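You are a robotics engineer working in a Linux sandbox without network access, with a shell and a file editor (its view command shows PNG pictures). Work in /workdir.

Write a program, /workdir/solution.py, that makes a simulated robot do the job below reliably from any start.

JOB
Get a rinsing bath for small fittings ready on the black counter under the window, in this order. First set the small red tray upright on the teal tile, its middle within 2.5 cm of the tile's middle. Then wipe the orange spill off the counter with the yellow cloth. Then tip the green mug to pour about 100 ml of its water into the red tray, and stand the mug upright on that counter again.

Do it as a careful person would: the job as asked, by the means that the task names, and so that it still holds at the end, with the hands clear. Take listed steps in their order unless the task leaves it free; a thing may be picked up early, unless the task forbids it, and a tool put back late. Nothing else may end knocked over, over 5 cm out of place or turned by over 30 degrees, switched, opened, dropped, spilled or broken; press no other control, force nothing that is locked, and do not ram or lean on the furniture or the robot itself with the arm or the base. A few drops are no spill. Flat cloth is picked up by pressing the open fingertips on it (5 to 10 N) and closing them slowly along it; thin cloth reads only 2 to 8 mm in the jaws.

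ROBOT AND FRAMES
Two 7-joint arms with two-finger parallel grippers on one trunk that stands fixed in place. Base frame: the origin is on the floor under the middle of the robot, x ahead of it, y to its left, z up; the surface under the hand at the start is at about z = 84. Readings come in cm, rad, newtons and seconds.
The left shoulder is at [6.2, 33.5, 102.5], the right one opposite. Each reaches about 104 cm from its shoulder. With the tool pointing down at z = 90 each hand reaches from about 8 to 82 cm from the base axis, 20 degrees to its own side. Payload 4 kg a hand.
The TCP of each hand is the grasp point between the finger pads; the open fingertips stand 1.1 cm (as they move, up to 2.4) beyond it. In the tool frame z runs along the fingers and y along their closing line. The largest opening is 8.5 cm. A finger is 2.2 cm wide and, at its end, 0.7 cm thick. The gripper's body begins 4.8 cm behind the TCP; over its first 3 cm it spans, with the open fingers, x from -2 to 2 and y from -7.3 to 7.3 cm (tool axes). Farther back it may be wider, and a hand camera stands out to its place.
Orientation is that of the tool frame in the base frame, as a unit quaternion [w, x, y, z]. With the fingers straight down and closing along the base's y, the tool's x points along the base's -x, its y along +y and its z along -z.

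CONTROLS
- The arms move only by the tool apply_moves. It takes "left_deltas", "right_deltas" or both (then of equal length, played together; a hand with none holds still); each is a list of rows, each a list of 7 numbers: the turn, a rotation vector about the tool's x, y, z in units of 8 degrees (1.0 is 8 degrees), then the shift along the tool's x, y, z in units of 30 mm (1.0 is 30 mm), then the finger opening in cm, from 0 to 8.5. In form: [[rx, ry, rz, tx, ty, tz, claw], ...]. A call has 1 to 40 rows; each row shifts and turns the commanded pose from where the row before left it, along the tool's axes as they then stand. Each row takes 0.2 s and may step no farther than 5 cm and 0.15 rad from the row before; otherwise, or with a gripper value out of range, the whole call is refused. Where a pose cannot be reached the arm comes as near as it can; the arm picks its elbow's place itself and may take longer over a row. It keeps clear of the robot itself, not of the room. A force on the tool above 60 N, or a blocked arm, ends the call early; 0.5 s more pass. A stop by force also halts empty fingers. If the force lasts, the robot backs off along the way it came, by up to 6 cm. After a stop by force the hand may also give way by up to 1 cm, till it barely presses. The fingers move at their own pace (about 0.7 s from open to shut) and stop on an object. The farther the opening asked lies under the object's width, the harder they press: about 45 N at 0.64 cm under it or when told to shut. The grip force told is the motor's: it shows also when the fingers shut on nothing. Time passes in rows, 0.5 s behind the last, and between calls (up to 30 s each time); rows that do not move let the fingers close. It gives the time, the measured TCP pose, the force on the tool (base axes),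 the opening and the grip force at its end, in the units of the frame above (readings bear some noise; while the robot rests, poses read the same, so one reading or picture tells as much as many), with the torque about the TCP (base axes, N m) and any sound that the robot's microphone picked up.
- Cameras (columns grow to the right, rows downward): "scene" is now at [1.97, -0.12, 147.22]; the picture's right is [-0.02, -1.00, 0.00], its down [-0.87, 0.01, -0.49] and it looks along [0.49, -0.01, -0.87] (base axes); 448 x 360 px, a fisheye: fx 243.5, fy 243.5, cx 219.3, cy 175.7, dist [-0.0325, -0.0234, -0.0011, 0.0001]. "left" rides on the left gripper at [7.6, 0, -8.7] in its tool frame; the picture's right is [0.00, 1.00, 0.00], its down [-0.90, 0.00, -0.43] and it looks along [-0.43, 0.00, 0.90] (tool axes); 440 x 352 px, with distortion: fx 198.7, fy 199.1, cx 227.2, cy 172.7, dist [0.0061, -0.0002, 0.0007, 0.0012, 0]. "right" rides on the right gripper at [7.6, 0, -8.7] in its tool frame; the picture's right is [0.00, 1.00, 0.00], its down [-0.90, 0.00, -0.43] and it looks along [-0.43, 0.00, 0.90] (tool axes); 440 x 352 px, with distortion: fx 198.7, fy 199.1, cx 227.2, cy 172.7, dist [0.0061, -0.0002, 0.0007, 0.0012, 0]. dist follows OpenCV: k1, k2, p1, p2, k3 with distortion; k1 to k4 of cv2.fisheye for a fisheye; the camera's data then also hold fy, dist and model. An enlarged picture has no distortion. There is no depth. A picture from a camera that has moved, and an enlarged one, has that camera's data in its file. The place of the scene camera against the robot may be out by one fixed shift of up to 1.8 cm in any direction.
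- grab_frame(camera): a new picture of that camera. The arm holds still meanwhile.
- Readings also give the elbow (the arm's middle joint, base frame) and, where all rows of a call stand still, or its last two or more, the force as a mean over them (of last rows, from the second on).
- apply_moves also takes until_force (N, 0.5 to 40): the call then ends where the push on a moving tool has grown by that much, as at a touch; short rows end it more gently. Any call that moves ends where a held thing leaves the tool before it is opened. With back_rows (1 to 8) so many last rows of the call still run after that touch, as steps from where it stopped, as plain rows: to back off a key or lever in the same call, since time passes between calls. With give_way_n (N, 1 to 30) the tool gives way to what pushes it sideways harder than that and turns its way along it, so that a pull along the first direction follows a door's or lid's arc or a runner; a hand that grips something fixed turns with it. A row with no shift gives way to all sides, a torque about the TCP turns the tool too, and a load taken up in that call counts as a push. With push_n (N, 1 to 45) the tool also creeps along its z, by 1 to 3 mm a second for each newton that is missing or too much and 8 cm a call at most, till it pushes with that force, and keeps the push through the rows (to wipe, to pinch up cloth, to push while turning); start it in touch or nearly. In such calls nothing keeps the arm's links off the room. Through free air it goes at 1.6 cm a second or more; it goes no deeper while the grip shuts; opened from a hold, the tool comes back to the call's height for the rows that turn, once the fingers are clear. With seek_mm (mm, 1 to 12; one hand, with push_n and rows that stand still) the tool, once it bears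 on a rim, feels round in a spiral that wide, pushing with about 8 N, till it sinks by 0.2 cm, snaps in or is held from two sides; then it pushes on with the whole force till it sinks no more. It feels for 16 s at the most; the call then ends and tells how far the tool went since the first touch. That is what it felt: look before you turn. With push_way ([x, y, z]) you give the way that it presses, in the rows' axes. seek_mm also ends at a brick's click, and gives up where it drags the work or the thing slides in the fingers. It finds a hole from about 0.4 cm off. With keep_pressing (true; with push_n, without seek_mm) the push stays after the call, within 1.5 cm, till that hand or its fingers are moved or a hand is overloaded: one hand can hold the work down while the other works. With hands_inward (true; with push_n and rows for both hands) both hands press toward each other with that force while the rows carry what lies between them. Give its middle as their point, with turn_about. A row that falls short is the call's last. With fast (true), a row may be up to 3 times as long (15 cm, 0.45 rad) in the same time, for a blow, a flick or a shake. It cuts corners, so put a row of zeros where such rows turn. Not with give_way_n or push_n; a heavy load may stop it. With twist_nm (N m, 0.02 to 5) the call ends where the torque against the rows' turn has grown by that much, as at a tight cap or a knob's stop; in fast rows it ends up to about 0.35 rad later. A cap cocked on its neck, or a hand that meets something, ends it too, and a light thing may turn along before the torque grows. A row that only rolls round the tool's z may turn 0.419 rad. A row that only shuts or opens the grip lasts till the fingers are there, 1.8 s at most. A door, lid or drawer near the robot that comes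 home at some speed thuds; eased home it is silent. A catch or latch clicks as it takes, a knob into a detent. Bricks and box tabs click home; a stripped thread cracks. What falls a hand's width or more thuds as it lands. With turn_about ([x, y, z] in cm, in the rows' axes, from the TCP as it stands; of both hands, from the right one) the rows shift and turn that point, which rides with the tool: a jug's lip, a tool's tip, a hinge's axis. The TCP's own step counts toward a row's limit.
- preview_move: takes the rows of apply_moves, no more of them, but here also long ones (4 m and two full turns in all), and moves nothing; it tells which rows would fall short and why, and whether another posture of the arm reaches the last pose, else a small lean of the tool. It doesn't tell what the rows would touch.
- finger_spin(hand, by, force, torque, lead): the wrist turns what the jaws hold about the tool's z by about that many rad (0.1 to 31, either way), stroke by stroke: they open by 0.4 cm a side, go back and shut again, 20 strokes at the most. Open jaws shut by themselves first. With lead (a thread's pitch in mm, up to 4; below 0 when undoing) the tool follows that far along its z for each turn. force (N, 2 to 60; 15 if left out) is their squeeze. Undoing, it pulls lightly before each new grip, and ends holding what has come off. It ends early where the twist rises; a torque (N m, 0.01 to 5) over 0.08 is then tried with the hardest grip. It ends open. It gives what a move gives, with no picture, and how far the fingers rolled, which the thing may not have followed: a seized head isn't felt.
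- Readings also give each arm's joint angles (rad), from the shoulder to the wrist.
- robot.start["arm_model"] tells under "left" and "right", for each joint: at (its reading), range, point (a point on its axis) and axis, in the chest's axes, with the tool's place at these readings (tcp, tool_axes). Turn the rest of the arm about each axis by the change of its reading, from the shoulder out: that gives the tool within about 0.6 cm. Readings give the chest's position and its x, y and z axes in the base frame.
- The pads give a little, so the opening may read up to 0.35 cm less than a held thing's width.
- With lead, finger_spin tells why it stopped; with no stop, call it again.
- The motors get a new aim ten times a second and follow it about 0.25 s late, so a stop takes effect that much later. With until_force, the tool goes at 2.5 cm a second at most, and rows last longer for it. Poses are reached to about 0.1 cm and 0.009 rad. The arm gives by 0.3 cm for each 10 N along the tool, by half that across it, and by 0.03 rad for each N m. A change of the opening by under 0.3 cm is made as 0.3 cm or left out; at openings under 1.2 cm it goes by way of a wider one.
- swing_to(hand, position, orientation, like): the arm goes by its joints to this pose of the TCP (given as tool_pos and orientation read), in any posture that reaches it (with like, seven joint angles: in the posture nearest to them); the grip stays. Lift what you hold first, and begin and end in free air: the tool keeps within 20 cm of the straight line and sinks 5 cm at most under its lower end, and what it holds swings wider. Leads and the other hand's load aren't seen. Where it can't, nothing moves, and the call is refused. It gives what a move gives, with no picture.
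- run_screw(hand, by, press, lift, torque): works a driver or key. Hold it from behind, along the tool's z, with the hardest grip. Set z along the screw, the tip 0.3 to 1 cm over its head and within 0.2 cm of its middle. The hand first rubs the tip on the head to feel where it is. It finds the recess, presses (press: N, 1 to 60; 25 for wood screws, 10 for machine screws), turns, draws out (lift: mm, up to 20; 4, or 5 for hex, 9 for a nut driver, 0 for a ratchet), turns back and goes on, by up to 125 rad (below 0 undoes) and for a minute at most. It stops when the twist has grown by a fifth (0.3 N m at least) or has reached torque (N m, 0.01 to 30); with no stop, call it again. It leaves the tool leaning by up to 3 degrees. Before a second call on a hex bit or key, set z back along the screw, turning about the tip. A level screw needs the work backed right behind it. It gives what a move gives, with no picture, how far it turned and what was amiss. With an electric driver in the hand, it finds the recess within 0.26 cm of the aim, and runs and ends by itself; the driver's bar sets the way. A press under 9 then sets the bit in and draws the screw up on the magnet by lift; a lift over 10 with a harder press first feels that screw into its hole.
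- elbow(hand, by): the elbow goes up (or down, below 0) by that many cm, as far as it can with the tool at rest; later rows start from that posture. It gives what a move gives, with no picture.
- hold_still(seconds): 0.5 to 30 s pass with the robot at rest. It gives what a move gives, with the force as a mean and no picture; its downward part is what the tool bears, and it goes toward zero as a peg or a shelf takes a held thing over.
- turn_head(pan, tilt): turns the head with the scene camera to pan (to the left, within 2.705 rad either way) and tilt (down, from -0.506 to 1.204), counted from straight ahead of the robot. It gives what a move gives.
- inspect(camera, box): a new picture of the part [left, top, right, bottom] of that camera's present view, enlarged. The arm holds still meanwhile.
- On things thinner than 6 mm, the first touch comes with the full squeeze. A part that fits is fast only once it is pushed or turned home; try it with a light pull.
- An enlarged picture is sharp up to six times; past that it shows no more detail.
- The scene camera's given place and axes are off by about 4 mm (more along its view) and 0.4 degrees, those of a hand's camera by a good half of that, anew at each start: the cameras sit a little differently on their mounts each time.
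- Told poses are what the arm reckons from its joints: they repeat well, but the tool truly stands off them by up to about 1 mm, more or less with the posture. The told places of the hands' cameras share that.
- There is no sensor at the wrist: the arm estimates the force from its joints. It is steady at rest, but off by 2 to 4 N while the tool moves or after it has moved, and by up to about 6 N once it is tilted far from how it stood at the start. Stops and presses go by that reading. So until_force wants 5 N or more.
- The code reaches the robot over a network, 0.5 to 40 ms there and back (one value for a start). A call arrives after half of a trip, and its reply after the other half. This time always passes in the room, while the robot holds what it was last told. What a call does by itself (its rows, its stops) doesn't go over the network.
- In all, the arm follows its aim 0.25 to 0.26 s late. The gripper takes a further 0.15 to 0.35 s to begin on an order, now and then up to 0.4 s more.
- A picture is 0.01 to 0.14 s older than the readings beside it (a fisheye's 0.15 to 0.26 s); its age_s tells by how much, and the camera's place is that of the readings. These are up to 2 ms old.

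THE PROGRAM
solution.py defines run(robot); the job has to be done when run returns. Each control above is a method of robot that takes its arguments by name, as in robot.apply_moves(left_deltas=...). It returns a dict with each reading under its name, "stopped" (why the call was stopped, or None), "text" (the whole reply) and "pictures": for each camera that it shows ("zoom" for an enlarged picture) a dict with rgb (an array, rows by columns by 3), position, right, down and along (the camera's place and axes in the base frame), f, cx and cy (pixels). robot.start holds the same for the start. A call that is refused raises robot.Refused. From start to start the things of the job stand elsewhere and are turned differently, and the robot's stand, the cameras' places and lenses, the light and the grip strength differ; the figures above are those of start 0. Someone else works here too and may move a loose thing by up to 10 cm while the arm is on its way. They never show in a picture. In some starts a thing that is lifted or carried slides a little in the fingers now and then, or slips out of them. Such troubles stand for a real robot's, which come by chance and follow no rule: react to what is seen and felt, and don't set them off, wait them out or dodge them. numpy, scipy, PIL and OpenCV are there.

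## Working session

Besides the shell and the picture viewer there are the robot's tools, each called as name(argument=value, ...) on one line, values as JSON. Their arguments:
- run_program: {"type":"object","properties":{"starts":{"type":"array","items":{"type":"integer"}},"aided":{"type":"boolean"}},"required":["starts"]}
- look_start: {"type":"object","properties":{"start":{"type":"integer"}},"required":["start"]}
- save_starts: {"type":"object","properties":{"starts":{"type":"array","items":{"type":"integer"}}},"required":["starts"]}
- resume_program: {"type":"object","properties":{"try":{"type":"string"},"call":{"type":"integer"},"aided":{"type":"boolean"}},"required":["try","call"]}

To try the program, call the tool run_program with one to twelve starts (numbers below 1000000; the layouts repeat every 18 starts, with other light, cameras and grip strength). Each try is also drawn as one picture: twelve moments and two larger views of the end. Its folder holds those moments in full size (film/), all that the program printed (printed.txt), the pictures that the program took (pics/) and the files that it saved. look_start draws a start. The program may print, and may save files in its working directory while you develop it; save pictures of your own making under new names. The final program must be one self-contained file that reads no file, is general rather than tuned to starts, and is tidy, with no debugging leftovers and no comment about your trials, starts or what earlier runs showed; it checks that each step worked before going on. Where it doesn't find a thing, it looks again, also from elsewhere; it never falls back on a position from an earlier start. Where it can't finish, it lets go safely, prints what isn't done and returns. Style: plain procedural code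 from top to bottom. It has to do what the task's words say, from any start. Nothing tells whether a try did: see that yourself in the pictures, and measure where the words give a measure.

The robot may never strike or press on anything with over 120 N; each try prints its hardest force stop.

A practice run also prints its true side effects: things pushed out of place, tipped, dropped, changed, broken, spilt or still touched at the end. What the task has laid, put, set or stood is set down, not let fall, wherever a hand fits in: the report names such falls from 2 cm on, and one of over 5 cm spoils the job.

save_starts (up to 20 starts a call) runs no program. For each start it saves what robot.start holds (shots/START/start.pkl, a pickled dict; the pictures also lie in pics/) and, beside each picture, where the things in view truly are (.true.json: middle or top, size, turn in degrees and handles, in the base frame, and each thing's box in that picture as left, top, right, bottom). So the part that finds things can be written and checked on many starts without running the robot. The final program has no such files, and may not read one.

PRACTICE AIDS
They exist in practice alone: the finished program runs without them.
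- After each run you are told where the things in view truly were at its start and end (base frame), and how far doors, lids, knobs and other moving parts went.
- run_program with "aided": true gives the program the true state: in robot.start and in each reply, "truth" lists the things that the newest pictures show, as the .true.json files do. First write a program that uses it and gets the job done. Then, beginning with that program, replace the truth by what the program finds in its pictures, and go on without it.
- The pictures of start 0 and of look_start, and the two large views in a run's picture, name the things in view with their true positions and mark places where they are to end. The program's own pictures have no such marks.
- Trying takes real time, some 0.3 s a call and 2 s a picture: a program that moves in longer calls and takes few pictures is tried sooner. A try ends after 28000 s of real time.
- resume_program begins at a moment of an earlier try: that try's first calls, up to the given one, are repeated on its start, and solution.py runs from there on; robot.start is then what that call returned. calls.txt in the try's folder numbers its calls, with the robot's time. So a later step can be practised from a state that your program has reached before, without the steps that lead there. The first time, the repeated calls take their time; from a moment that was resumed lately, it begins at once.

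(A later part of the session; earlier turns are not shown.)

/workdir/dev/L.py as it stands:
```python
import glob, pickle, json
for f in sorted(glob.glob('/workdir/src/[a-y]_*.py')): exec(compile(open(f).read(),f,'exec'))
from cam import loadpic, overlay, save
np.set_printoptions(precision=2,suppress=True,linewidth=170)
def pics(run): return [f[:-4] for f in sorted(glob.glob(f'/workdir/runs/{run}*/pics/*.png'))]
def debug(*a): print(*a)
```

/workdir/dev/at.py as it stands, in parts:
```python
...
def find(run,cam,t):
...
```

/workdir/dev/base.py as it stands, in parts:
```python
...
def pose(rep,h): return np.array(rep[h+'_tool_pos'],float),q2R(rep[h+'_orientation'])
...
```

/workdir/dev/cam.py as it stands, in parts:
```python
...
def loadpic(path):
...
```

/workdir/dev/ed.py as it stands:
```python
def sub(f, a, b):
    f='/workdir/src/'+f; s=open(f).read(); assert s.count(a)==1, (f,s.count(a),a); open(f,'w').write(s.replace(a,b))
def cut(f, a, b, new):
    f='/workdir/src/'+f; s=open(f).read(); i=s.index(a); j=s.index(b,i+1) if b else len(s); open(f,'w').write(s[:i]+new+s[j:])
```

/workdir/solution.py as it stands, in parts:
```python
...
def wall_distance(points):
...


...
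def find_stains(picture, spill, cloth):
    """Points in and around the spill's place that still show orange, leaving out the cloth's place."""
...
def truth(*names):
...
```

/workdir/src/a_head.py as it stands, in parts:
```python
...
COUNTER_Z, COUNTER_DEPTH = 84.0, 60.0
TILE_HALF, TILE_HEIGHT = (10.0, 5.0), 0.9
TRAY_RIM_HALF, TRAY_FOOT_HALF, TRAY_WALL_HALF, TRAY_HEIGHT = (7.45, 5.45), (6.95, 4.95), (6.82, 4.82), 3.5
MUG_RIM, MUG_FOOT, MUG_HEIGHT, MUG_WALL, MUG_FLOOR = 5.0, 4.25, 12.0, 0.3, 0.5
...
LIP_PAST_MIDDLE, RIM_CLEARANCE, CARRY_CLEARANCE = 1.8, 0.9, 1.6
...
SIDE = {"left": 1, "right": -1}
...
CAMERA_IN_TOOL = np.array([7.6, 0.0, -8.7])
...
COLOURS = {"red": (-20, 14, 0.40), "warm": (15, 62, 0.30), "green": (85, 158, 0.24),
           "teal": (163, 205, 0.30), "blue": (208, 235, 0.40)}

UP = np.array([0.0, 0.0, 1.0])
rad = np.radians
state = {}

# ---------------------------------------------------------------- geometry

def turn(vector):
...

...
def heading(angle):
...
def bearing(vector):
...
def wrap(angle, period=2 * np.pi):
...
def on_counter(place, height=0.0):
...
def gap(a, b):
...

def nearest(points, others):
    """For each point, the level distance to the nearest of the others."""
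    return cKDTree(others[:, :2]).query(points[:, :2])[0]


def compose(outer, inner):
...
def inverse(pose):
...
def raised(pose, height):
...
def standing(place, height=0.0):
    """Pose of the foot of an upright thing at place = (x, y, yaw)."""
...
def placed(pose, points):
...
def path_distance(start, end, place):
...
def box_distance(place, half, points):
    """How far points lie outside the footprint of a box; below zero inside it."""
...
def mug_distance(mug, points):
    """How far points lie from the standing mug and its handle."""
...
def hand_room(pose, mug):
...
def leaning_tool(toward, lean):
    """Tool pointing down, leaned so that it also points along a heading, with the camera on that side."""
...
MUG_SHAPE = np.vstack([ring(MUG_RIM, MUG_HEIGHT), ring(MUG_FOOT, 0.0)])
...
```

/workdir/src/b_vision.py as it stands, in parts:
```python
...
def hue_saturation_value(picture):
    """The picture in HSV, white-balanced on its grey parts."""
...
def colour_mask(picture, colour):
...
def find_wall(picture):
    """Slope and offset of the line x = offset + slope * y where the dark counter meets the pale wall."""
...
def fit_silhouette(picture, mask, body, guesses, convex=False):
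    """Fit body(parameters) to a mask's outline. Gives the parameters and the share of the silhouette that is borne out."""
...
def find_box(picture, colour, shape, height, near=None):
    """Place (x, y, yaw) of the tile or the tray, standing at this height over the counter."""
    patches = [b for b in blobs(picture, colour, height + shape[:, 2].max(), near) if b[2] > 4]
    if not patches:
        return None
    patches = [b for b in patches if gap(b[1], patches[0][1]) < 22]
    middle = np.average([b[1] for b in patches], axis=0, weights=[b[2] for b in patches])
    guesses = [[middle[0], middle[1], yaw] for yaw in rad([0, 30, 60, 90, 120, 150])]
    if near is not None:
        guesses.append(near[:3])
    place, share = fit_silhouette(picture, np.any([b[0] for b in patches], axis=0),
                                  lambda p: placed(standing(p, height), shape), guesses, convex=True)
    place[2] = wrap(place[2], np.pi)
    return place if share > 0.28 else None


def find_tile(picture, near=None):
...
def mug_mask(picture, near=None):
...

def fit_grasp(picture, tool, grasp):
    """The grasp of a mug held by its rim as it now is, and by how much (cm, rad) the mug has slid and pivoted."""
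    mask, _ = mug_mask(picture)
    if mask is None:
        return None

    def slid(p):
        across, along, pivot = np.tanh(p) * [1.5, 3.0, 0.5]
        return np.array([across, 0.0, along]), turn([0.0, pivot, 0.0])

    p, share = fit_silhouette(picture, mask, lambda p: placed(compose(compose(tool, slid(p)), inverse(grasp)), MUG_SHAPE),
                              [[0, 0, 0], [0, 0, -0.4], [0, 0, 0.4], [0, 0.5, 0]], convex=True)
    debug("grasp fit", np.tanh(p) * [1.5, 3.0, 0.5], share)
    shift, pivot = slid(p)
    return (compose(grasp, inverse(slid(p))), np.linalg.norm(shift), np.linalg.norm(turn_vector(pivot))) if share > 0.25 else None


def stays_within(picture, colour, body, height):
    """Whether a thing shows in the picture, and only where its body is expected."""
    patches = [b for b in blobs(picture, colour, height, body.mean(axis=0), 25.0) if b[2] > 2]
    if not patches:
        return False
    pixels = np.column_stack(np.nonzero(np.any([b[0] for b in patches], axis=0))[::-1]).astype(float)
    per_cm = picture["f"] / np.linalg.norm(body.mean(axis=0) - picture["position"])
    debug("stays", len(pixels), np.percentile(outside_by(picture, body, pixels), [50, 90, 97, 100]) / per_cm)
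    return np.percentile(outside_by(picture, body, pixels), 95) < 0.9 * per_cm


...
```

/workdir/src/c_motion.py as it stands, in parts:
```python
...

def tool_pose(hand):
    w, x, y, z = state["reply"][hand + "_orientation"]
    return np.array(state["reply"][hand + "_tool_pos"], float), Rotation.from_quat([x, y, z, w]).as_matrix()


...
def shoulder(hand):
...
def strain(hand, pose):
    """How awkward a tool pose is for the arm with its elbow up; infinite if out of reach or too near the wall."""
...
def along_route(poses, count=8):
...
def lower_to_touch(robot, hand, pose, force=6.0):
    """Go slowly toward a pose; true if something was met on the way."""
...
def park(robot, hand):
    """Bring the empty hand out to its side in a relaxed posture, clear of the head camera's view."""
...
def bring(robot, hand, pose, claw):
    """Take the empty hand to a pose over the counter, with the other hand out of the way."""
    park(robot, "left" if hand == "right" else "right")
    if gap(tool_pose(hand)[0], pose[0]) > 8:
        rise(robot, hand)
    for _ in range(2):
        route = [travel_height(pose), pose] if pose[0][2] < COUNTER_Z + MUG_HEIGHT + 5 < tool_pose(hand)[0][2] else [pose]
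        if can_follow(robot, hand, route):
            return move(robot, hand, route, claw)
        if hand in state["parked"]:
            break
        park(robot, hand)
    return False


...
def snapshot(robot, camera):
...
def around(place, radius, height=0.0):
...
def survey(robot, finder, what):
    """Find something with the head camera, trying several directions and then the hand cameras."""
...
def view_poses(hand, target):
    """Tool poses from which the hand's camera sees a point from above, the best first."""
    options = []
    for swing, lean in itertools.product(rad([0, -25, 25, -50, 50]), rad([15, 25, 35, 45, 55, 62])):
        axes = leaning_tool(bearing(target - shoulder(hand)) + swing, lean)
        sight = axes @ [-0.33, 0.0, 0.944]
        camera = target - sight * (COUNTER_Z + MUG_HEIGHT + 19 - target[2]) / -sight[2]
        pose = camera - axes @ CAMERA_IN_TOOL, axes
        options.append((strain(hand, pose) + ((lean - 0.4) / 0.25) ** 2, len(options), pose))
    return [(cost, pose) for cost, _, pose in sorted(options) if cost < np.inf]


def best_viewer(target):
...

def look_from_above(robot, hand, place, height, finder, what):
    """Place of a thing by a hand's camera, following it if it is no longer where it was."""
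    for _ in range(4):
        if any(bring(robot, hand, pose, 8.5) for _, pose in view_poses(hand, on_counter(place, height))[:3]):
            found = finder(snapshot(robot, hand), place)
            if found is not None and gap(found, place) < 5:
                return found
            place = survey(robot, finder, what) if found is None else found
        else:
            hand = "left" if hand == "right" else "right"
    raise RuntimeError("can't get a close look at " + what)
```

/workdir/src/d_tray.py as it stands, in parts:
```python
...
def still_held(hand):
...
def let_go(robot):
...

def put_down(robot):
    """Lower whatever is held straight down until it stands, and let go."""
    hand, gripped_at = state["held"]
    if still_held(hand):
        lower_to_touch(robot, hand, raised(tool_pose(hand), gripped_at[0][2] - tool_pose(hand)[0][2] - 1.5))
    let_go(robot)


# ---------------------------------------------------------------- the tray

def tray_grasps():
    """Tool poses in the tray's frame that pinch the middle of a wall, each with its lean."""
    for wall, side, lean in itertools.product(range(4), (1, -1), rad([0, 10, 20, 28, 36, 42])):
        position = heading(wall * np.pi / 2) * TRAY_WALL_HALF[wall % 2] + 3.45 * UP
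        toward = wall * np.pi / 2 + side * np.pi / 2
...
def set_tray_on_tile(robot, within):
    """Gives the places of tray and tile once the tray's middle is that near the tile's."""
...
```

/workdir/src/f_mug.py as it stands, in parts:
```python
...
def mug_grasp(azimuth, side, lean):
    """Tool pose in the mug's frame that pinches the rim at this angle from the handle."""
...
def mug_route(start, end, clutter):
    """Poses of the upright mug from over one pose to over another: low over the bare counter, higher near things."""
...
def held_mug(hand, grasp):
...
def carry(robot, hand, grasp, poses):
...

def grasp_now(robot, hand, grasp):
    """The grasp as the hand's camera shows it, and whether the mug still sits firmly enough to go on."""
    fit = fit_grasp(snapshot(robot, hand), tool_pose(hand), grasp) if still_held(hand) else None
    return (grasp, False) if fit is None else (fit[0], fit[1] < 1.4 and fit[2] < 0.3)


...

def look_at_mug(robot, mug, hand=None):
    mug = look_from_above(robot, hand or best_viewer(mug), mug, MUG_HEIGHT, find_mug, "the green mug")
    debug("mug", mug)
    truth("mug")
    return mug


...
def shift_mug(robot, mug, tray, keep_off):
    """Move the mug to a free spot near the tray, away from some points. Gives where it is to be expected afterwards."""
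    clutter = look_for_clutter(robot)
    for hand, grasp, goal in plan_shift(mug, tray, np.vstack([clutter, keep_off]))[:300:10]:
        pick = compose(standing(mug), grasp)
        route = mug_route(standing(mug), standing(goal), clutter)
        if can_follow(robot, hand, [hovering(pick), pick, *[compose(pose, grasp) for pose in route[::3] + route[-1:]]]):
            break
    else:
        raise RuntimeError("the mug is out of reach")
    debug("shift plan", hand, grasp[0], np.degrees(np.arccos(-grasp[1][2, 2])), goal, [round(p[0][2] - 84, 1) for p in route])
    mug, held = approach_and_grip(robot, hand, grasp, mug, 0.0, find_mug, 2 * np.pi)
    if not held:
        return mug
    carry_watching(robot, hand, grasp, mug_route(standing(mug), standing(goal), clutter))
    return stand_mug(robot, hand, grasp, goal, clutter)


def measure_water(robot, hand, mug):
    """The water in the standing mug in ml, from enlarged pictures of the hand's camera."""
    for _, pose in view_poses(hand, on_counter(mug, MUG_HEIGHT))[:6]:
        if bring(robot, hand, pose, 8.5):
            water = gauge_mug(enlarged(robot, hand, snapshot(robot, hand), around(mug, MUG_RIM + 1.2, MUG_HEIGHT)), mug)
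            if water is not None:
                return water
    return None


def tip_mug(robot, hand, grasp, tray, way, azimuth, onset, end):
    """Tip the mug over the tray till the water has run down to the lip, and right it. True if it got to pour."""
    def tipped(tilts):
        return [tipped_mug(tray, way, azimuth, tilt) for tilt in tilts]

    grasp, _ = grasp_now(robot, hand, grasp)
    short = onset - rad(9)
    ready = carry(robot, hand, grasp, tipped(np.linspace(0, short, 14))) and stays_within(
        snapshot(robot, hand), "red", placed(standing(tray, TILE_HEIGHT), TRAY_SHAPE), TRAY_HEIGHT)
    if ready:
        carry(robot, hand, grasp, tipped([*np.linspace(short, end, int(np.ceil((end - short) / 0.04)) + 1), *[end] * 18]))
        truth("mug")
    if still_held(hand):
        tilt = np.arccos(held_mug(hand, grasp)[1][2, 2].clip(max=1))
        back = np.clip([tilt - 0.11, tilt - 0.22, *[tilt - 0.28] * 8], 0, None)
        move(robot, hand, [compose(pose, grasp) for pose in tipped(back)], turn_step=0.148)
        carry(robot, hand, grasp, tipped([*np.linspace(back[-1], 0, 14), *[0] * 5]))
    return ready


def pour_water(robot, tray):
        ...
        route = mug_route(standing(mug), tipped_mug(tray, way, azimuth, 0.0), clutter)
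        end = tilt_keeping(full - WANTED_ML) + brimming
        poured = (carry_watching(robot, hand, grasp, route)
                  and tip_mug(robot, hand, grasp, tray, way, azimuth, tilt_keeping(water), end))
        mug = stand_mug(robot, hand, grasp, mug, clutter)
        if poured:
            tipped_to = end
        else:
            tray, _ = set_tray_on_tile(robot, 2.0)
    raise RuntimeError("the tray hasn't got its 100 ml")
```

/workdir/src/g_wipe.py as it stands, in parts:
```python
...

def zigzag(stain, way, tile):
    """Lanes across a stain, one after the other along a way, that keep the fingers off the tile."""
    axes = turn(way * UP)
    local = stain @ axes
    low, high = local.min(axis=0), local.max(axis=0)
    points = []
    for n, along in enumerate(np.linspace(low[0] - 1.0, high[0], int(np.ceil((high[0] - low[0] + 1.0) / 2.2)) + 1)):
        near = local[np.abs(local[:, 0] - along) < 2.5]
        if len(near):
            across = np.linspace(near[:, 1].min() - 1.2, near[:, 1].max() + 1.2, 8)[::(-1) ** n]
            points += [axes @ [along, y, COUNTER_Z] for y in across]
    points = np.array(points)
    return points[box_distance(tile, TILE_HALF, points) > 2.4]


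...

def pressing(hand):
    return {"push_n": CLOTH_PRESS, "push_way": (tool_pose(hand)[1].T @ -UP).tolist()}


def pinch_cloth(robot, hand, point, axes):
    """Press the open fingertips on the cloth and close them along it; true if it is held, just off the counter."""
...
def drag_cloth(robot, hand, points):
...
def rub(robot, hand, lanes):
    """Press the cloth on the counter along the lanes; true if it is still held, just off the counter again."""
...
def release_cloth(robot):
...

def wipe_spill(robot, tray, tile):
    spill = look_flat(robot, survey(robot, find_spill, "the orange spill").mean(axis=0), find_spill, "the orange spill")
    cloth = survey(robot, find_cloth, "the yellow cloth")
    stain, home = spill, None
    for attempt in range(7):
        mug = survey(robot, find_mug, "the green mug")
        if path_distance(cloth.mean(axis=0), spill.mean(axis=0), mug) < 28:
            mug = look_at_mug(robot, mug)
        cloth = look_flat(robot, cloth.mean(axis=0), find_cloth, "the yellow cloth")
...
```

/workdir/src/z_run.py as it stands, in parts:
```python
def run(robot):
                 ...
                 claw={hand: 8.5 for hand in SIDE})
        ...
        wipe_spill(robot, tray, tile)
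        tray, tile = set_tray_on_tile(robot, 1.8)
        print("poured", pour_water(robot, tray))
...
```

View /workdir/viz/t.png

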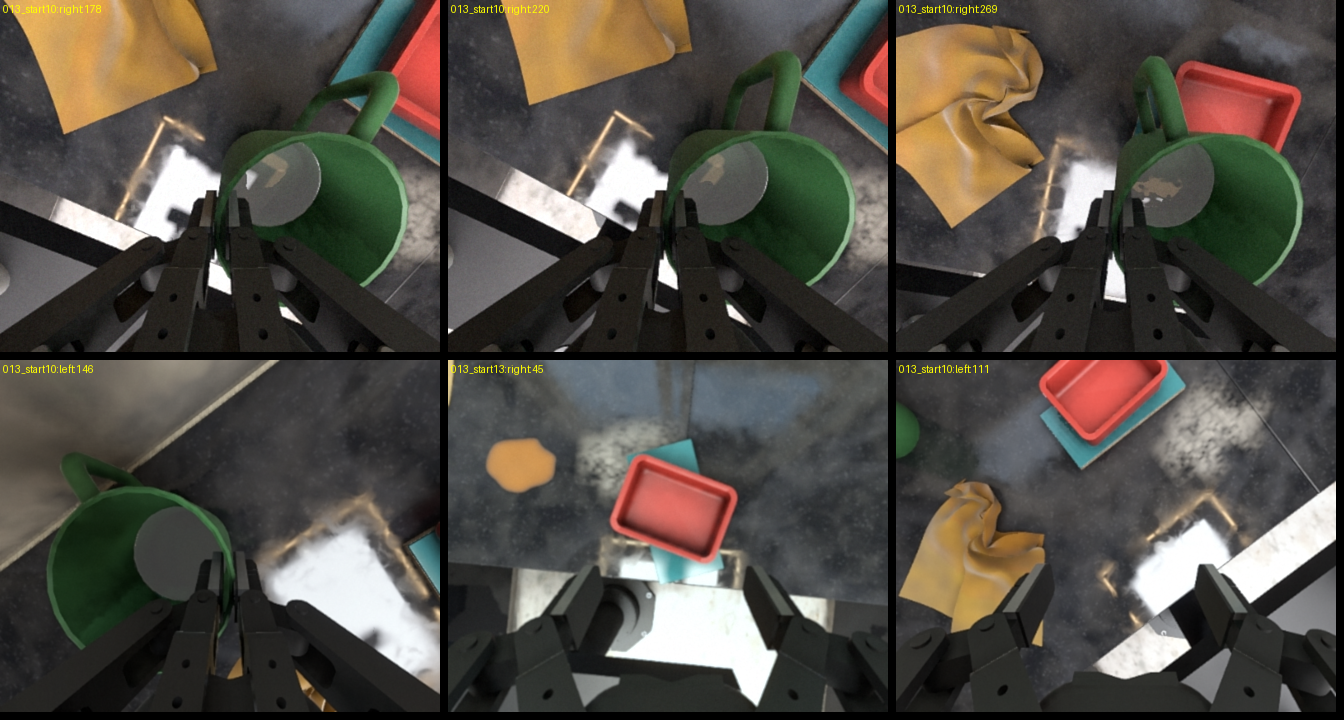

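```bash
cd /workdir/dev; python3 - <<'E'
from ed import *
B='b_vision.py'
cut(B,'def fit_grasp(','def stays_within','''def fit_slide(picture, tool, grasp):
    """How far a mug held by its rim has slid down in the fingers (cm) and pivoted (rad); None if it isn't seen there."""
    mask, _ = mug_mask(picture)
    if mask is None:
        return None

    def body(p):
        position, axes = compose(compose(tool, (np.zeros(3), turn([0.0, 0.5 * np.tanh(p[1]), 0.0]))), inverse(grasp))
        return placed((position - 3.0 * np.tanh(p[0]) * axes[:, 2], axes), MUG_SHAPE)

    p, share = fit_silhouette(picture, mask, body, [[0.1, 0], [0.1, -0.4], [0.1, 0.4], [0.6, 0]])
    debug("grasp fit", np.tanh(p) * [3.0, 0.5], share)
    return np.tanh(p) * [3.0, 0.5] if share > 0.3 else None


''')
E
cat > t2.py <<'E'
from L import *
import L,re
from at import find
L.debug=lambda *a: L.__dict__.update(last=a)
def toolof(p):
    R=np.column_stack([p['right'],p['down'],p['along']])@np.linalg.inv(np.column_stack([[0,1,0],[-0.9026,0,-0.4305],[-0.4305,0,0.9026]]))
    u,_,v=np.linalg.svd(R); R=u@v
    return (p['position']-R@CAMERA_IN_TOOL,R)
for d in sorted(glob.glob('/workdir/runs/01[23]*')):
    out=[]; seen=set()
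    for l in open(d+'/log.txt'):
        w=l.split()
        if len(w)>1 and w[1]=='wall': state['wall']=eval(l.split('wall')[1])
        if 'shift plan' in l: hand=w[3]; lean=float(l.split(']')[1].split()[0]); lean=rad(round(np.sqrt(max(lean**2-3.58**2,0))))
        if 'pour plan ' in l: hand=w[3]; lean=float(l.split('[')[1].split(']')[0].split()[2]); lean=rad(round(np.sqrt(max(lean**2-3.58**2,0))))
        if 'grasp fit' in l:
            f=find(d.split('/')[-1],hand,float(w[0]))
            if f in seen: continue
            seen.add(f); p=loadpic(f[:-4]); m=colour_mask(p,'green')
            if m.sum()==0: continue
            side=1 if np.nonzero(m)[1].mean()<p['cx'] else -1
            r=fit_slide(p,toolof(p),mug_grasp(0,side,lean)); out.append('%s:%.1f,%.2f,%.1f'%(w[0],*L.last[1],L.last[2]))
    print(d[-11:],' '.join(out))
state['wall']=(0,99.5)
p=loadpic(find('013_start13','right',45)[:-4]); h=hue_saturation_value(p); print(h[200:220:4,215:270:10].reshape(-1,3).T, h[85:100:5,220:245:8].reshape(-1,3).T)
E
python3 t2.py
```

```text
/012_start0 
/012_start3 190:-0.1,0.05,0.8 208:-0.0,0.12,0.8
/012_start6 124:0.4,0.07,0.8 227:0.6,-0.01,0.7 244:0.6,-0.01,0.7
/013_start0 139:0.0,-0.02,0.6 142:0.1,-0.01,0.5 144:0.1,-0.01,0.5 147:0.1,-0.02,0.6 148:0.1,-0.01,0.5 186:0.4,-0.01,0.8 188:0.3,-0.01,0.6 190:0.3,-0.02,0.6 206:0.3,-0.01,0.7
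013_start10 146:-0.2,0.02,0.5 149:-0.2,0.03,0.6 151:-0.2,0.03,0.6 153:-0.2,0.03,0.6 178:0.6,0.03,0.7 220:0.6,0.04,0.6 266:0.4,0.04,0.5 269:0.6,0.07,0.7
013_start11 148:0.1,-0.01,0.6 186:0.1,-0.01,0.6 220:0.1,0.00,0.5 257:3.0,0.33,0.3 292:0.3,-0.02,0.5 331:0.1,-0.01,0.5 370:-0.4,0.50,0.3 406:0.1,-0.00,0.5 447:0.3,-0.02,0.5 484:-0.5,0.50,0.4
013_start13 
/013_start5 148:0.2,0.04,0.5 152:0.2,0.05,0.6 154:0.2,0.05,0.6 155:0.2,0.05,0.7 179:0.7,-0.01,0.7 213:0.5,0.01,0.7 216:0.5,0.00,0.7 217:0.4,0.01,0.7 252:0.8,-0.01,0.7 285:0.6,-0.01,0.7 317:0.8,0.01,0.6 351:0.7,-0.01,0.7 354:0.6,-0.01,0.7 391:-0.4,0.50,0.5 428:0.7,0.00,0.7 431:0.6,-0.01,0.7 432:0.6,-0.00,0.7 449:0.6,-0.01,0.7
/013_start9 150:0.7,-0.05,0.6 154:0.2,0.00,0.7 156:0.3,0.02,0.6 159:0.3,0.01,0.7 160:0.3,0.00,0.6 177:0.2,0.01,0.6
[[180.3  180.51 179.09   7.02   5.42  13.23 178.7  180.03 179.06 172.79  24.47 174.33 177.2  179.95 179.52 173.14 173.51 173.79 177.23 180.93 179.28 169.88 171.6
  153.4  178.31 181.17 179.38 161.93  28.79  31.05]
 [  0.24   0.51   0.39   0.24   0.49   0.13   0.2    0.51   0.37   0.14   0.06   0.18   0.19   0.51   0.35   0.11   0.11   0.15   0.19   0.51   0.34   0.07   0.07
    0.03   0.18   0.49   0.29   0.04   0.02   0.02]
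 [  0.72   0.56   0.56   0.78   0.93   0.73   0.78   0.57   0.62   0.82   0.8    0.79   0.83   0.59   0.66   0.94   0.95   0.89   0.87   0.63   0.69   0.99   0.98
    0.98   0.91   0.66   0.73   0.99   1.     1.  ]] [[178.26 179.33 179.51 180.03 179.72 179.75 180.24 180.02 179.13 179.24 179.35 179.94]
 [  0.32   0.44   0.45   0.39   0.45   0.45   0.45   0.41   0.43   0.44   0.44   0.43]
 [  0.53   0.63   0.65   0.44   0.56   0.6    0.62   0.57   0.5    0.55   0.56   0.59]]
```

```bash
cd /workdir/dev; python3 - <<'E'
from ed import *
B='b_vision.py'
sub(B,'[[0.1, 0], [0.1, -0.4], [0.1, 0.4], [0.6, 0]]','[[0.1, 0.0]]')
sub('a_head.py','"teal": (163, 205, 0.30)','"teal": (163, 203, 0.22)')
sub(B,'return place if share > 0.28 else None','return place if share > (0.28 if near is None else 0.2) else None')
E
python3 t2.py | head -8; sed 's/mug_grasp(0,side,lean))/raised(mug_grasp(0,side,lean),-1.5))/' t2.py > t3.py; python3 t3.py | head -8
cat > t4.py <<'E'
from L import *
from at import find
state['wall']=(0,99.5)
p=loadpic(find('013_start13','right',45)[:-4]); print(find_tile(p), find_tile(p,np.array([50.1,-29.1,0.36])))
for s in range(18):
    p=loadpic(f'/workdir/shots/{s}/pics/000_scene'); state['wall']=find_wall(p)
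    d=json.load(open(f'/workdir/shots/{s}/pics/000_scene.true.json')); d=d if isinstance(d,list) else d.get('things',d)
    t=[o for o in d if o['name']=='wall tile']; r=find_tile(p)
    print(s, None if r is None or not t else (r[:2]-t[0]['centre'][:2], round(np.degrees(wrap(r[2]-rad(t[0]['yaw']),np.pi)))),end='; ')
E
python3 t4.py
```

```text
/012_start0 
/012_start3 190:-0.1,0.05,0.8 208:-0.0,0.12,0.8
/012_start6 124:0.4,0.07,0.8 227:0.6,-0.01,0.7 244:0.6,-0.01,0.7
/013_start0 139:0.0,-0.02,0.6 142:0.1,-0.01,0.5 144:0.1,-0.01,0.5 147:0.1,-0.02,0.6 148:0.1,-0.01,0.5 186:0.4,-0.01,0.8 188:0.3,-0.01,0.6 190:0.3,-0.02,0.6 206:0.3,-0.01,0.7
013_start10 146:-0.2,0.02,0.5 149:-0.2,0.03,0.6 151:-0.2,0.03,0.6 153:-0.2,0.03,0.6 178:0.6,0.03,0.7 220:0.6,0.04,0.6 266:0.4,0.04,0.5 269:0.6,0.07,0.7
013_start11 148:0.1,-0.01,0.6 186:0.1,-0.01,0.6 220:0.1,0.00,0.5 257:3.0,0.33,0.3 292:0.3,-0.02,0.5 331:0.1,-0.01,0.5 370:-0.4,0.50,0.3 406:0.1,0.50,0.3 447:0.3,-0.02,0.5 484:-0.5,0.50,0.4
013_start13 
/013_start5 148:0.2,0.04,0.5 152:0.2,0.05,0.6 154:0.2,0.05,0.6 155:0.2,0.05,0.7 179:0.7,-0.01,0.7 213:0.5,0.01,0.7 216:0.5,0.00,0.7 217:0.4,0.01,0.7 252:0.8,-0.01,0.7 285:0.6,-0.01,0.7 317:0.8,0.01,0.6 351:0.7,-0.01,0.7 354:0.6,-0.01,0.7 391:-0.4,0.50,0.5 428:0.7,0.00,0.7 431:0.6,-0.01,0.7 432:0.6,-0.00,0.7 449:0.6,-0.01,0.7
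/012_start0 
/012_start3 190:1.4,0.05,0.8 208:1.5,0.12,0.8
/012_start6 124:1.9,0.07,0.8 227:2.1,-0.01,0.7 244:2.1,-0.01,0.7
/013_start0 139:1.5,-0.02,0.6 142:1.6,-0.01,0.5 144:1.6,-0.01,0.5 147:1.6,-0.02,0.6 148:1.6,-0.01,0.6 186:1.9,-0.01,0.8 188:1.8,-0.01,0.6 190:1.8,-0.02,0.6 206:1.8,-0.01,0.7
013_start10 146:1.3,0.02,0.5 149:1.3,0.03,0.6 151:1.3,0.03,0.6 153:1.3,0.03,0.6 178:2.1,0.03,0.7 220:2.1,0.04,0.6 266:1.9,0.04,0.5 269:2.1,0.07,0.7
013_start11 148:1.6,-0.01,0.6 186:1.6,-0.01,0.6 220:1.6,0.00,0.5 257:3.0,0.37,0.2 292:1.8,-0.02,0.5 331:1.0,0.50,0.4 370:1.1,0.50,0.3 406:1.6,0.50,0.3 447:1.3,0.50,0.4 484:1.2,0.50,0.4
013_start13 
/013_start5 148:1.8,0.04,0.5 152:1.7,0.05,0.6 154:1.7,0.05,0.7 155:1.7,0.05,0.7 179:2.2,-0.01,0.7 213:2.0,0.01,0.7 216:2.0,0.00,0.7 217:1.9,0.01,0.7 252:2.3,-0.01,0.7 285:2.1,-0.01,0.7 317:2.3,0.01,0.6 351:2.2,-0.01,0.7 354:2.1,-0.01,0.7 391:1.1,0.50,0.5 428:2.2,0.00,0.7 431:2.1,-0.01,0.7 432:2.1,-0.00,0.7 449:2.1,-0.01,0.7
[ 50.2  -29.27   0.37] [ 50.2  -29.27   0.37]
0 (array([0.89, 0.26]), -1); 1 (array([ 0.77, -0.34]), 0); 2 (array([ 1.27, -0.83]), -1); 3 (array([ 0.5 , -0.01]), 0); 4 (array([ 0.72, -0.09]), 1); 5 (array([ 0.96, -0.36]), 0); 6 (array([0.75, 0.19]), 0); 7 (array([ 0.12, -0.52]), 0); 8 (array([0.21, 0.44]), 0); 9 (array([ 0.73, -1.42]), -1); 10 (array([1.63, 0.74]), -1); 11 (array([0.58, 0.38]), 0); 12 (array([ 1.02, -0.76]), -1); 13 (array([ 0.64, -0.47]), 0); 14 (array([0.97, 0.07]), 0); 15 (array([ 1.85, -0.43]), 0); 16 (array([1.34, 0.02]), 2); 17 (array([0.57, 0.35]), 0); 
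```

```bash
cd /workdir/dev; python3 - <<'E'
from ed import *
B='b_vision.py'
cut(B,'def fit_slide(','def stays_within','''def fit_slide(picture, tool, grasp):
    """How far a mug held by its rim has slid down in the fingers; None if it doesn't hang there about upright."""
    mask, _ = mug_mask(picture)
    if mask is None:
        return None

    def body(p):
        position, axes = compose((tool[0], tool[1] @ turn([0.0, 0.2 * np.tanh(p[1]), 0.0])), inverse(grasp))
        return placed((position - 3.0 * np.tanh(p[0]) * axes[:, 2], axes), MUG_SHAPE)

    p, share = fit_silhouette(picture, mask, body, [[0.1, 0.0], [0.1, -0.6], [0.1, 0.6]])
    debug("grasp fit", np.tanh(p) * [3.0, 0.2], share)
    return 3.0 * np.tanh(p[0]) if share > 0.3 else None


''')
E
python3 t2.py | sed -n '6p;8p'; python3 t3.py | sed -n '6p;8p'; python3 at.py 013_start11:right:257 013_start11:right:370 013_start5:right:391
```

```text
013_start11 148:0.1,-0.01,0.6 186:0.1,-0.01,0.6 220:0.1,0.00,0.5 257:3.0,0.20,0.2 292:0.3,-0.02,0.5 331:0.1,-0.01,0.5 370:0.1,-0.00,0.5 406:0.1,-0.00,0.5 447:0.3,-0.02,0.5 484:0.4,-0.01,0.6
/013_start5 148:0.2,0.04,0.5 152:0.2,0.05,0.6 154:0.2,0.05,0.6 155:0.2,0.05,0.7 179:0.7,-0.01,0.7 213:0.5,0.01,0.7 216:0.5,0.00,0.7 217:0.4,0.01,0.7 252:0.8,-0.01,0.7 285:0.6,-0.01,0.7 317:0.8,0.01,0.6 351:0.7,-0.01,0.7 354:0.6,-0.01,0.7 391:0.7,-0.01,0.7 428:0.7,0.00,0.7 431:0.6,-0.01,0.7 432:0.6,-0.00,0.7 449:0.6,-0.01,0.7
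013_start11 148:1.6,-0.01,0.6 186:1.6,-0.01,0.6 220:1.6,0.00,0.5 257:3.0,0.20,0.2 292:1.8,-0.02,0.5 331:1.6,-0.01,0.5 370:1.6,-0.00,0.5 406:1.6,-0.00,0.5 447:1.8,-0.02,0.5 484:1.9,-0.01,0.6
/013_start5 148:1.8,0.04,0.5 152:1.7,0.05,0.6 154:1.7,0.05,0.7 155:1.7,0.05,0.7 179:2.2,-0.01,0.7 213:2.0,0.01,0.7 216:2.0,0.00,0.7 217:1.9,0.01,0.7 252:2.3,-0.01,0.7 285:2.1,-0.01,0.7 317:2.3,0.01,0.6 351:2.2,-0.01,0.7 354:2.1,-0.01,0.7 391:2.2,-0.01,0.7 428:2.2,0.00,0.7 431:2.1,-0.01,0.7 432:2.1,-0.00,0.7 449:2.1,-0.01,0.7
/workdir/runs/013_start11/pics/222_right.png
/workdir/runs/013_start11/pics/325_right.png
/workdir/runs/013_start5/pics/357_right.png
```

View /workdir/viz/t.png

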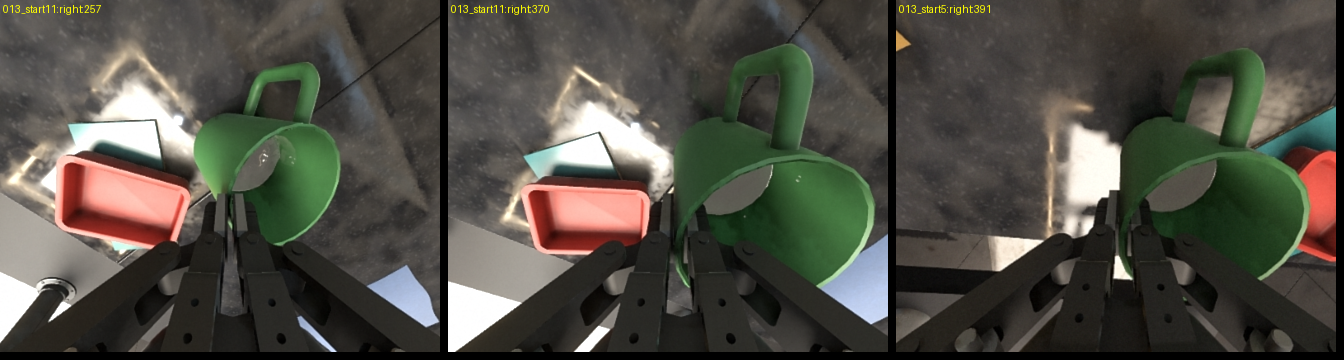

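```bash
cd /workdir; grep -E "^(25[0-9]|26[0-9]) " runs/013_start11/log.txt | cut -c1-260 | sed 's/q \[[^]]*\]//'; grep -E "^(13[6-9]|14[0-9]) " runs/013_start11/log.txt | cut -c1-200| sed 's/q \[[^]]*\]//'
```

```text
250   . right [51.87, 4.76, 99.34] F [-1.3, 0.4, -1.7] w 3.16 0.00   
250 hover sees [55.19  1.64  0.52] [55.21  1.94  0.52]
254   . right [51.55, 4.77, 94.51] F [-0.2, 1.1, -0.6] w 3.16 0.00   
256   . right [51.53, 4.77, 94.39] F [-0.2, 0.9, -0.6] w 0.43 22.70   
257   . right [51.58, 4.61, 100.52] F [-1.1, 0.8, -3.4] w 0.36 20.80   
257 grasp fit [-0.49  3.    0.5 ] 0.12
257    true mug [53.56  2.84 91.  ] -144.00 19 
257 grasp fit [-0.44  3.    0.5 ] 0.17
259   . right [51.65, 4.75, 97.77] F [-5.9, -2.3, 21.9] w 0.28 21.30   
260   . right [51.74, 4.69, 97.35] F [-0.8, 1.5, -2.9] w 0.28 20.20  STOP stopped in row 3 (right hand): the force on the tool changed by as much as was asked; the commanded pose now lies on the row's line, as far along a
262   . right [51.67, 4.66, 97.4] F [-0.5, 1.5, -0.7] w 3.21 0.10   
263   . right [51.6, 4.72, 102.41] F [-1.0, 1.7, -1.8] w 3.21 0.00   
264   . right [51.58, 4.69, 102.95] F [-0.5, 1.1, -1.8] w 3.21 0.00   
266   . right [41.6, -27.15, 108.9] F [-1.2, 0.7, -2.3] w 8.48 0.20   
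269   . right [31.65, -58.97, 114.51] F [-0.2, 1.9, 0.0] w 8.48 0.10   
136   . left [31.75, 58.92, 114.48] F [1.1, -0.5, -0.4] w 8.53 0.10   
136 pour plan right [-59.54 120.     3.58]
141   . right [52.11, 5.23, 99.63] F [-1.0, 0.1, -0.2] w 3.21 0.00   
141 hover sees [55.69  1.7   0.31] [55.66  2.04  0.31]
144   . right [52.25, 4.81, 94.51] F [1.1, 1.7, -0.8] w 3.21 0.10   
146   . right [52.24, 4.84, 94.5] F [1.6, 1.9, -0.7] w 0.60 24.20   
148   . right [52.13, 4.85, 100.57] F [-0.8, 1.7, -4.6] w 0.60 23.80   
148 grasp fit [ 1.5   0.17 -0.17] 0.46
148    true mug [55.54  1.77 96.  ] -163.00 0 
148 grasp fit [ 1.5   0.18 -0.17] 0.46
```

```bash
cd /workdir/dev; python3 - <<'E'
from ed import *
F,C,G,D,A='f_mug.py','c_motion.py','g_wipe.py','d_tray.py','a_head.py'
cut(F,'def grasp_now(','def look_at_mug(','''def slide_now(robot, hand, grasp):
    """How far the mug has slid down in the fingers, by the hand's camera; a lot if it doesn't show where it should."""
    slide = fit_slide(snapshot(robot, hand), tool_pose(hand), grasp) if still_held(hand) else None
    truth("mug")
    return 3.0 if slide is None else max(0.0, slide)


def carry_watching(robot, hand, grasp, route):
    """Lift the upright mug a little and carry it on in stages. True if it arrives firmly held."""
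    stages = [[(on_counter(route[0][0], CARRY_CLEARANCE), route[0][1])]]
    stages += [route[first:first + 7] for first in range(0, len(route), 7)]
    return all(carry(robot, hand, grasp, stage) and slide_now(robot, hand, grasp) < 1.4 for stage in stages)


def stand_mug(robot, hand, grasp, origin, clutter):
    """Set the mug down on the first bare place on the way back to where it stood. Gives where it is to be expected."""
    position, axes = held_mug(hand, grasp)
    route = mug_route(standing([*position[:2], bearing(axes[:, 0])]), standing(origin), clutter)
    places = np.array([pose[0] for pose in route])
    bare = (nearest(places, clutter) > 9) & (wall_distance(places) < COUNTER_DEPTH - 10)
    if still_held(hand) and not bare[0] and gap(position, origin) > 2:
        slide = slide_now(robot, hand, grasp)
        route = route[:bare.argmax() + 3] if bare.any() else route
        route.append((on_counter(route[-1][0], CARRY_CLEARANCE), route[-1][1]))
        carry(robot, hand, grasp, [raised(pose, slide) for pose in route])
    position, axes = held_mug(hand, grasp)
    put_down(robot)
    return np.array([position[0], position[1], bearing(axes[:, 0])])


''')
sub(F,'return stand_mug(robot, hand, grasp, goal, clutter)','return stand_mug(robot, hand, grasp, mug, clutter)')
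sub(F,'''    grasp, _ = grasp_now(robot, hand, grasp)
''','')
cut(F,'''    for _, pose in view_poses(hand, on_counter(mug''','''            water = gauge_mug''','''    for attempt in range(4):
        if view_from_above(robot, hand, on_counter(mug, MUG_HEIGHT), attempt):
''')
cut(C,'def look_from_above(',None,'''def view_from_above(robot, hand, target, attempt=0):
    """Bring a hand's camera over a point, from another side at each attempt."""
    poses = view_poses(hand, target)
    first = 3 * attempt % max(1, len(poses))
    return any(bring(robot, hand, pose, 8.5) for pose in (poses[first:] + poses[:first])[:3])


def look_from_above(robot, hand, place, height, finder, what):
    """Find a thing with a hand's camera, following it if it is no longer where it was."""
    for attempt in range(5):
        if view_from_above(robot, hand, on_counter(place, height), attempt):
            found = finder(snapshot(robot, hand), place)
            if found is not None and gap(middle_of(found), place) < 5:
                return found
            place = middle_of(survey(robot, finder, what) if found is None else found)
        else:
            hand = other(hand)
    raise RuntimeError("can't get a close look at " + what)


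''')
sub(C,'return [(cost, pose) for cost, _, pose in sorted(options) if cost < np.inf]','return [pose for cost, _, pose in sorted(options) if cost < np.inf]')
sub(C,'park(robot, "left" if hand == "right" else "right")','park(robot, other(hand))')
sub(C,'def tool_pose(hand):','''def other(hand):
    return "left" if hand == "right" else "right"


def tool_pose(hand):''')
sub(A,'def nearest(','''def middle_of(found):
    """The middle of a set of points; a single place stays as it is."""
    return np.atleast_2d(found).mean(axis=0)


def nearest(''')
cut(D,'def put_down(','# ------','''def put_down(robot):
    """Lower whatever is held until it stands, and let go."""
    hand, gripped_at = state["held"]
    for inward in (0.0, 2.0, 2.0):
        position, axes = tool_pose(hand)
        position -= inward * heading(bearing(position - shoulder(hand)))
        if not still_held(hand) or lower_to_touch(robot, hand, (np.array([*position[:2], gripped_at[0][2] - 1.6]), axes)):
            break
        if tool_pose(hand)[0][2] < gripped_at[0][2] - 1.0:
            break
    let_go(robot)


''')
cut(G,'def zigzag(','def pressing(','''def zigzag(stain, way, tile, keep_off):
    """Lanes across a stain, one after the other along a way, that keep the fingers this far off the tile."""
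    axes = turn(way * UP)
    local = stain @ axes
    low, high = local[:, 0].min() - 1.0, local[:, 0].max()
    points = []
    for n, along in enumerate(np.linspace(low, high, int(np.ceil((high - low) / 2.2)) + 1)):
        near = local[np.abs(local[:, 0] - along) < 2.5, 1]
        if len(near):
            points += [axes @ [along, y, COUNTER_Z] for y in np.linspace(near.min() - 1.2, near.max() + 1.2, 8)[::(-1) ** n]]
    points = placed(inverse(standing(tile)), points)
    edge = np.clip(points, [-TILE_HALF[0], -TILE_HALF[1], 0], [*TILE_HALF, 0])
    distance = np.linalg.norm(points - edge, axis=1, keepdims=True)
    points = edge + (points - edge) * np.maximum(1, keep_off / (distance + 1e-6))
    return placed(standing(tile), points[distance[:, 0] > 0.1])


def hull_points(points):
    return points[cv2.convexHull(points[:, :2].astype(np.float32), returnPoints=False)[:, 0]]


def plan_wipe(cloth, lanes, home, tray, tile, mug):
    """Choices of hand, pinching point and tool axes, best first, with which hand and cloth keep clear of other things."""
    middle, rim, corners = middle_of(cloth), hull_points(cloth)[:, :2].astype(np.float32), hull_points(lanes)
    inset = np.array([cv2.pointPolygonTest(rim, (x, y), True) for x, y, _ in cloth])
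    inner = cloth[inset >= min(5.5, inset.max() - 1.0)]
    pinches = []
    for point in inner[::max(1, len(inner) // 90)]:
        trail = 0.9 * (cloth[::max(1, len(cloth) // 150)] - point)
        swept = (trail[:, None] + np.vstack([corners, (point + lanes[0]) / 2])).reshape(-1, 3)
        brushing = (np.mean(box_distance(tray, TRAY_RIM_HALF, swept) < 1.0) + np.mean(mug_distance(mug, swept) < 1.0) / 3
                    + np.mean(box_distance(tile, TILE_HALF, swept) < 0.0) / 3)
        pinches.append((300 * brushing + (gap(point, middle) / 8) ** 2 + gap(point, lanes[0]) / 6, len(pinches), point))
    plans = []
    for hand, swing, lean in itertools.product(SIDE, rad(np.arange(-90, 91, 22.5)), rad([0, 9, 16])):
        axes = leaning_tool(bearing(lanes[0] - shoulder(hand)) + swing, lean)
        wiping = [(corner + 2.5 * UP, axes) for corner in [home, *corners]]
        cost = max(strain(hand, pose) for pose in wiping) + (lean / 0.15) ** 2
        for pinch_cost, _, point in sorted(pinches)[:16:2] if cost < np.inf else []:
            pinching = point + 1.2 * UP, axes
            room = min(hand_room(pose, mug) for pose in wiping + along_route([pinching, wiping[1], wiping[0]], 5))
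            total = cost + pinch_cost + max(strain(hand, pinching), strain(hand, raised(pinching, 6.0))) + max(0, 5 - room)
            if total < np.inf and room > 2.5:
                plans.append((total, len(plans), hand, point, axes))
    return [plan[2:] for plan in sorted(plans)]


''')
cut(G,'def wipe_spill(',None,'''def look_for_stains(robot, hand, spill, cloth):
    """What is left of the spill, or None."""
    for hand in (hand, other(hand)):
        if view_from_above(robot, hand, middle_of(spill)):
            return find_stains(snapshot(robot, hand), spill, cloth)
    raise RuntimeError("can't get a close look at the wiped place")


def wipe_spill(robot, tray, tile):
    """Wipe until no stain shows, and leave the cloth where it lay."""
    cloth = survey(robot, find_cloth, "the yellow cloth")
    spill = survey(robot, find_spill, "the orange spill")
    viewer = best_viewer(middle_of(cloth))
    spill = stain = look_from_above(robot, viewer, middle_of(spill), 0.0, find_spill, "the orange spill")
    home, rounds = None, 0
    for _ in range(7):
        mug = survey(robot, find_mug, "the green mug")
        if path_distance(middle_of(cloth), middle_of(spill), mug) < 28:
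            mug = look_at_mug(robot, mug)
        cloth = look_from_above(robot, viewer, middle_of(cloth), 0.0, find_cloth, "the yellow cloth")
        goal = middle_of(cloth) if home is None else home
        way = bearing(middle_of(spill) - goal)
        lanes = goal[None] if stain is None else zigzag(stain, way, tile, 2.4 if rounds else 4.5)
        plans = plan_wipe(cloth, lanes, goal, tray, tile, mug) if mug_distance(mug, lanes).min() > 6.5 else []
        debug("spill", middle_of(spill), len(spill) / 4, "cloth", middle_of(cloth), len(cloth) / 4, "plans", len(plans))
        if not plans:
            shift_mug(robot, mug, tray, np.vstack([around(middle_of(spill), radius) for radius in (7.0, 14.0)]))
            continue
        hand, point, axes = plans[0]
        offset = point - middle_of(cloth)
        debug("wipe plan", hand, offset, axes[:, 0], axes[:, 2])
        if not pinch_cloth(robot, hand, point, axes):
            continue
        home = goal
        if stain is not None:
            rub(robot, hand, lanes)
            rounds += 1
        if still_held(hand):
            drag_cloth(robot, hand, [home - 0.2 * offset, home + 0.8 * offset])
        left_at = tool_pose(hand)[0] - offset
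        release_cloth(robot)
        cloth = look_from_above(robot, viewer, left_at, 0.0, find_cloth, "the yellow cloth")
        debug("cloth back", middle_of(cloth) - home, len(cloth) / 4)
        truth("polishing cloth")
        stain = look_for_stains(robot, viewer, spill, cloth)
        debug("stains", None if stain is None else (middle_of(stain), len(stain) / 16))
        if stain is None and gap(middle_of(cloth), home) < 3.5:
            return
    raise RuntimeError("some of the spill is left" if stain is not None else "the cloth isn't back in its place")


''')
sub('z_run.py','set_tray_on_tile(robot, 1.8)','set_tray_on_tile(robot, 2.0)')
E
./mk.sh; python3 -m pyflakes ../solution.py 2>&1 | head
```

```text
python3.13: No module named pyflakes
```

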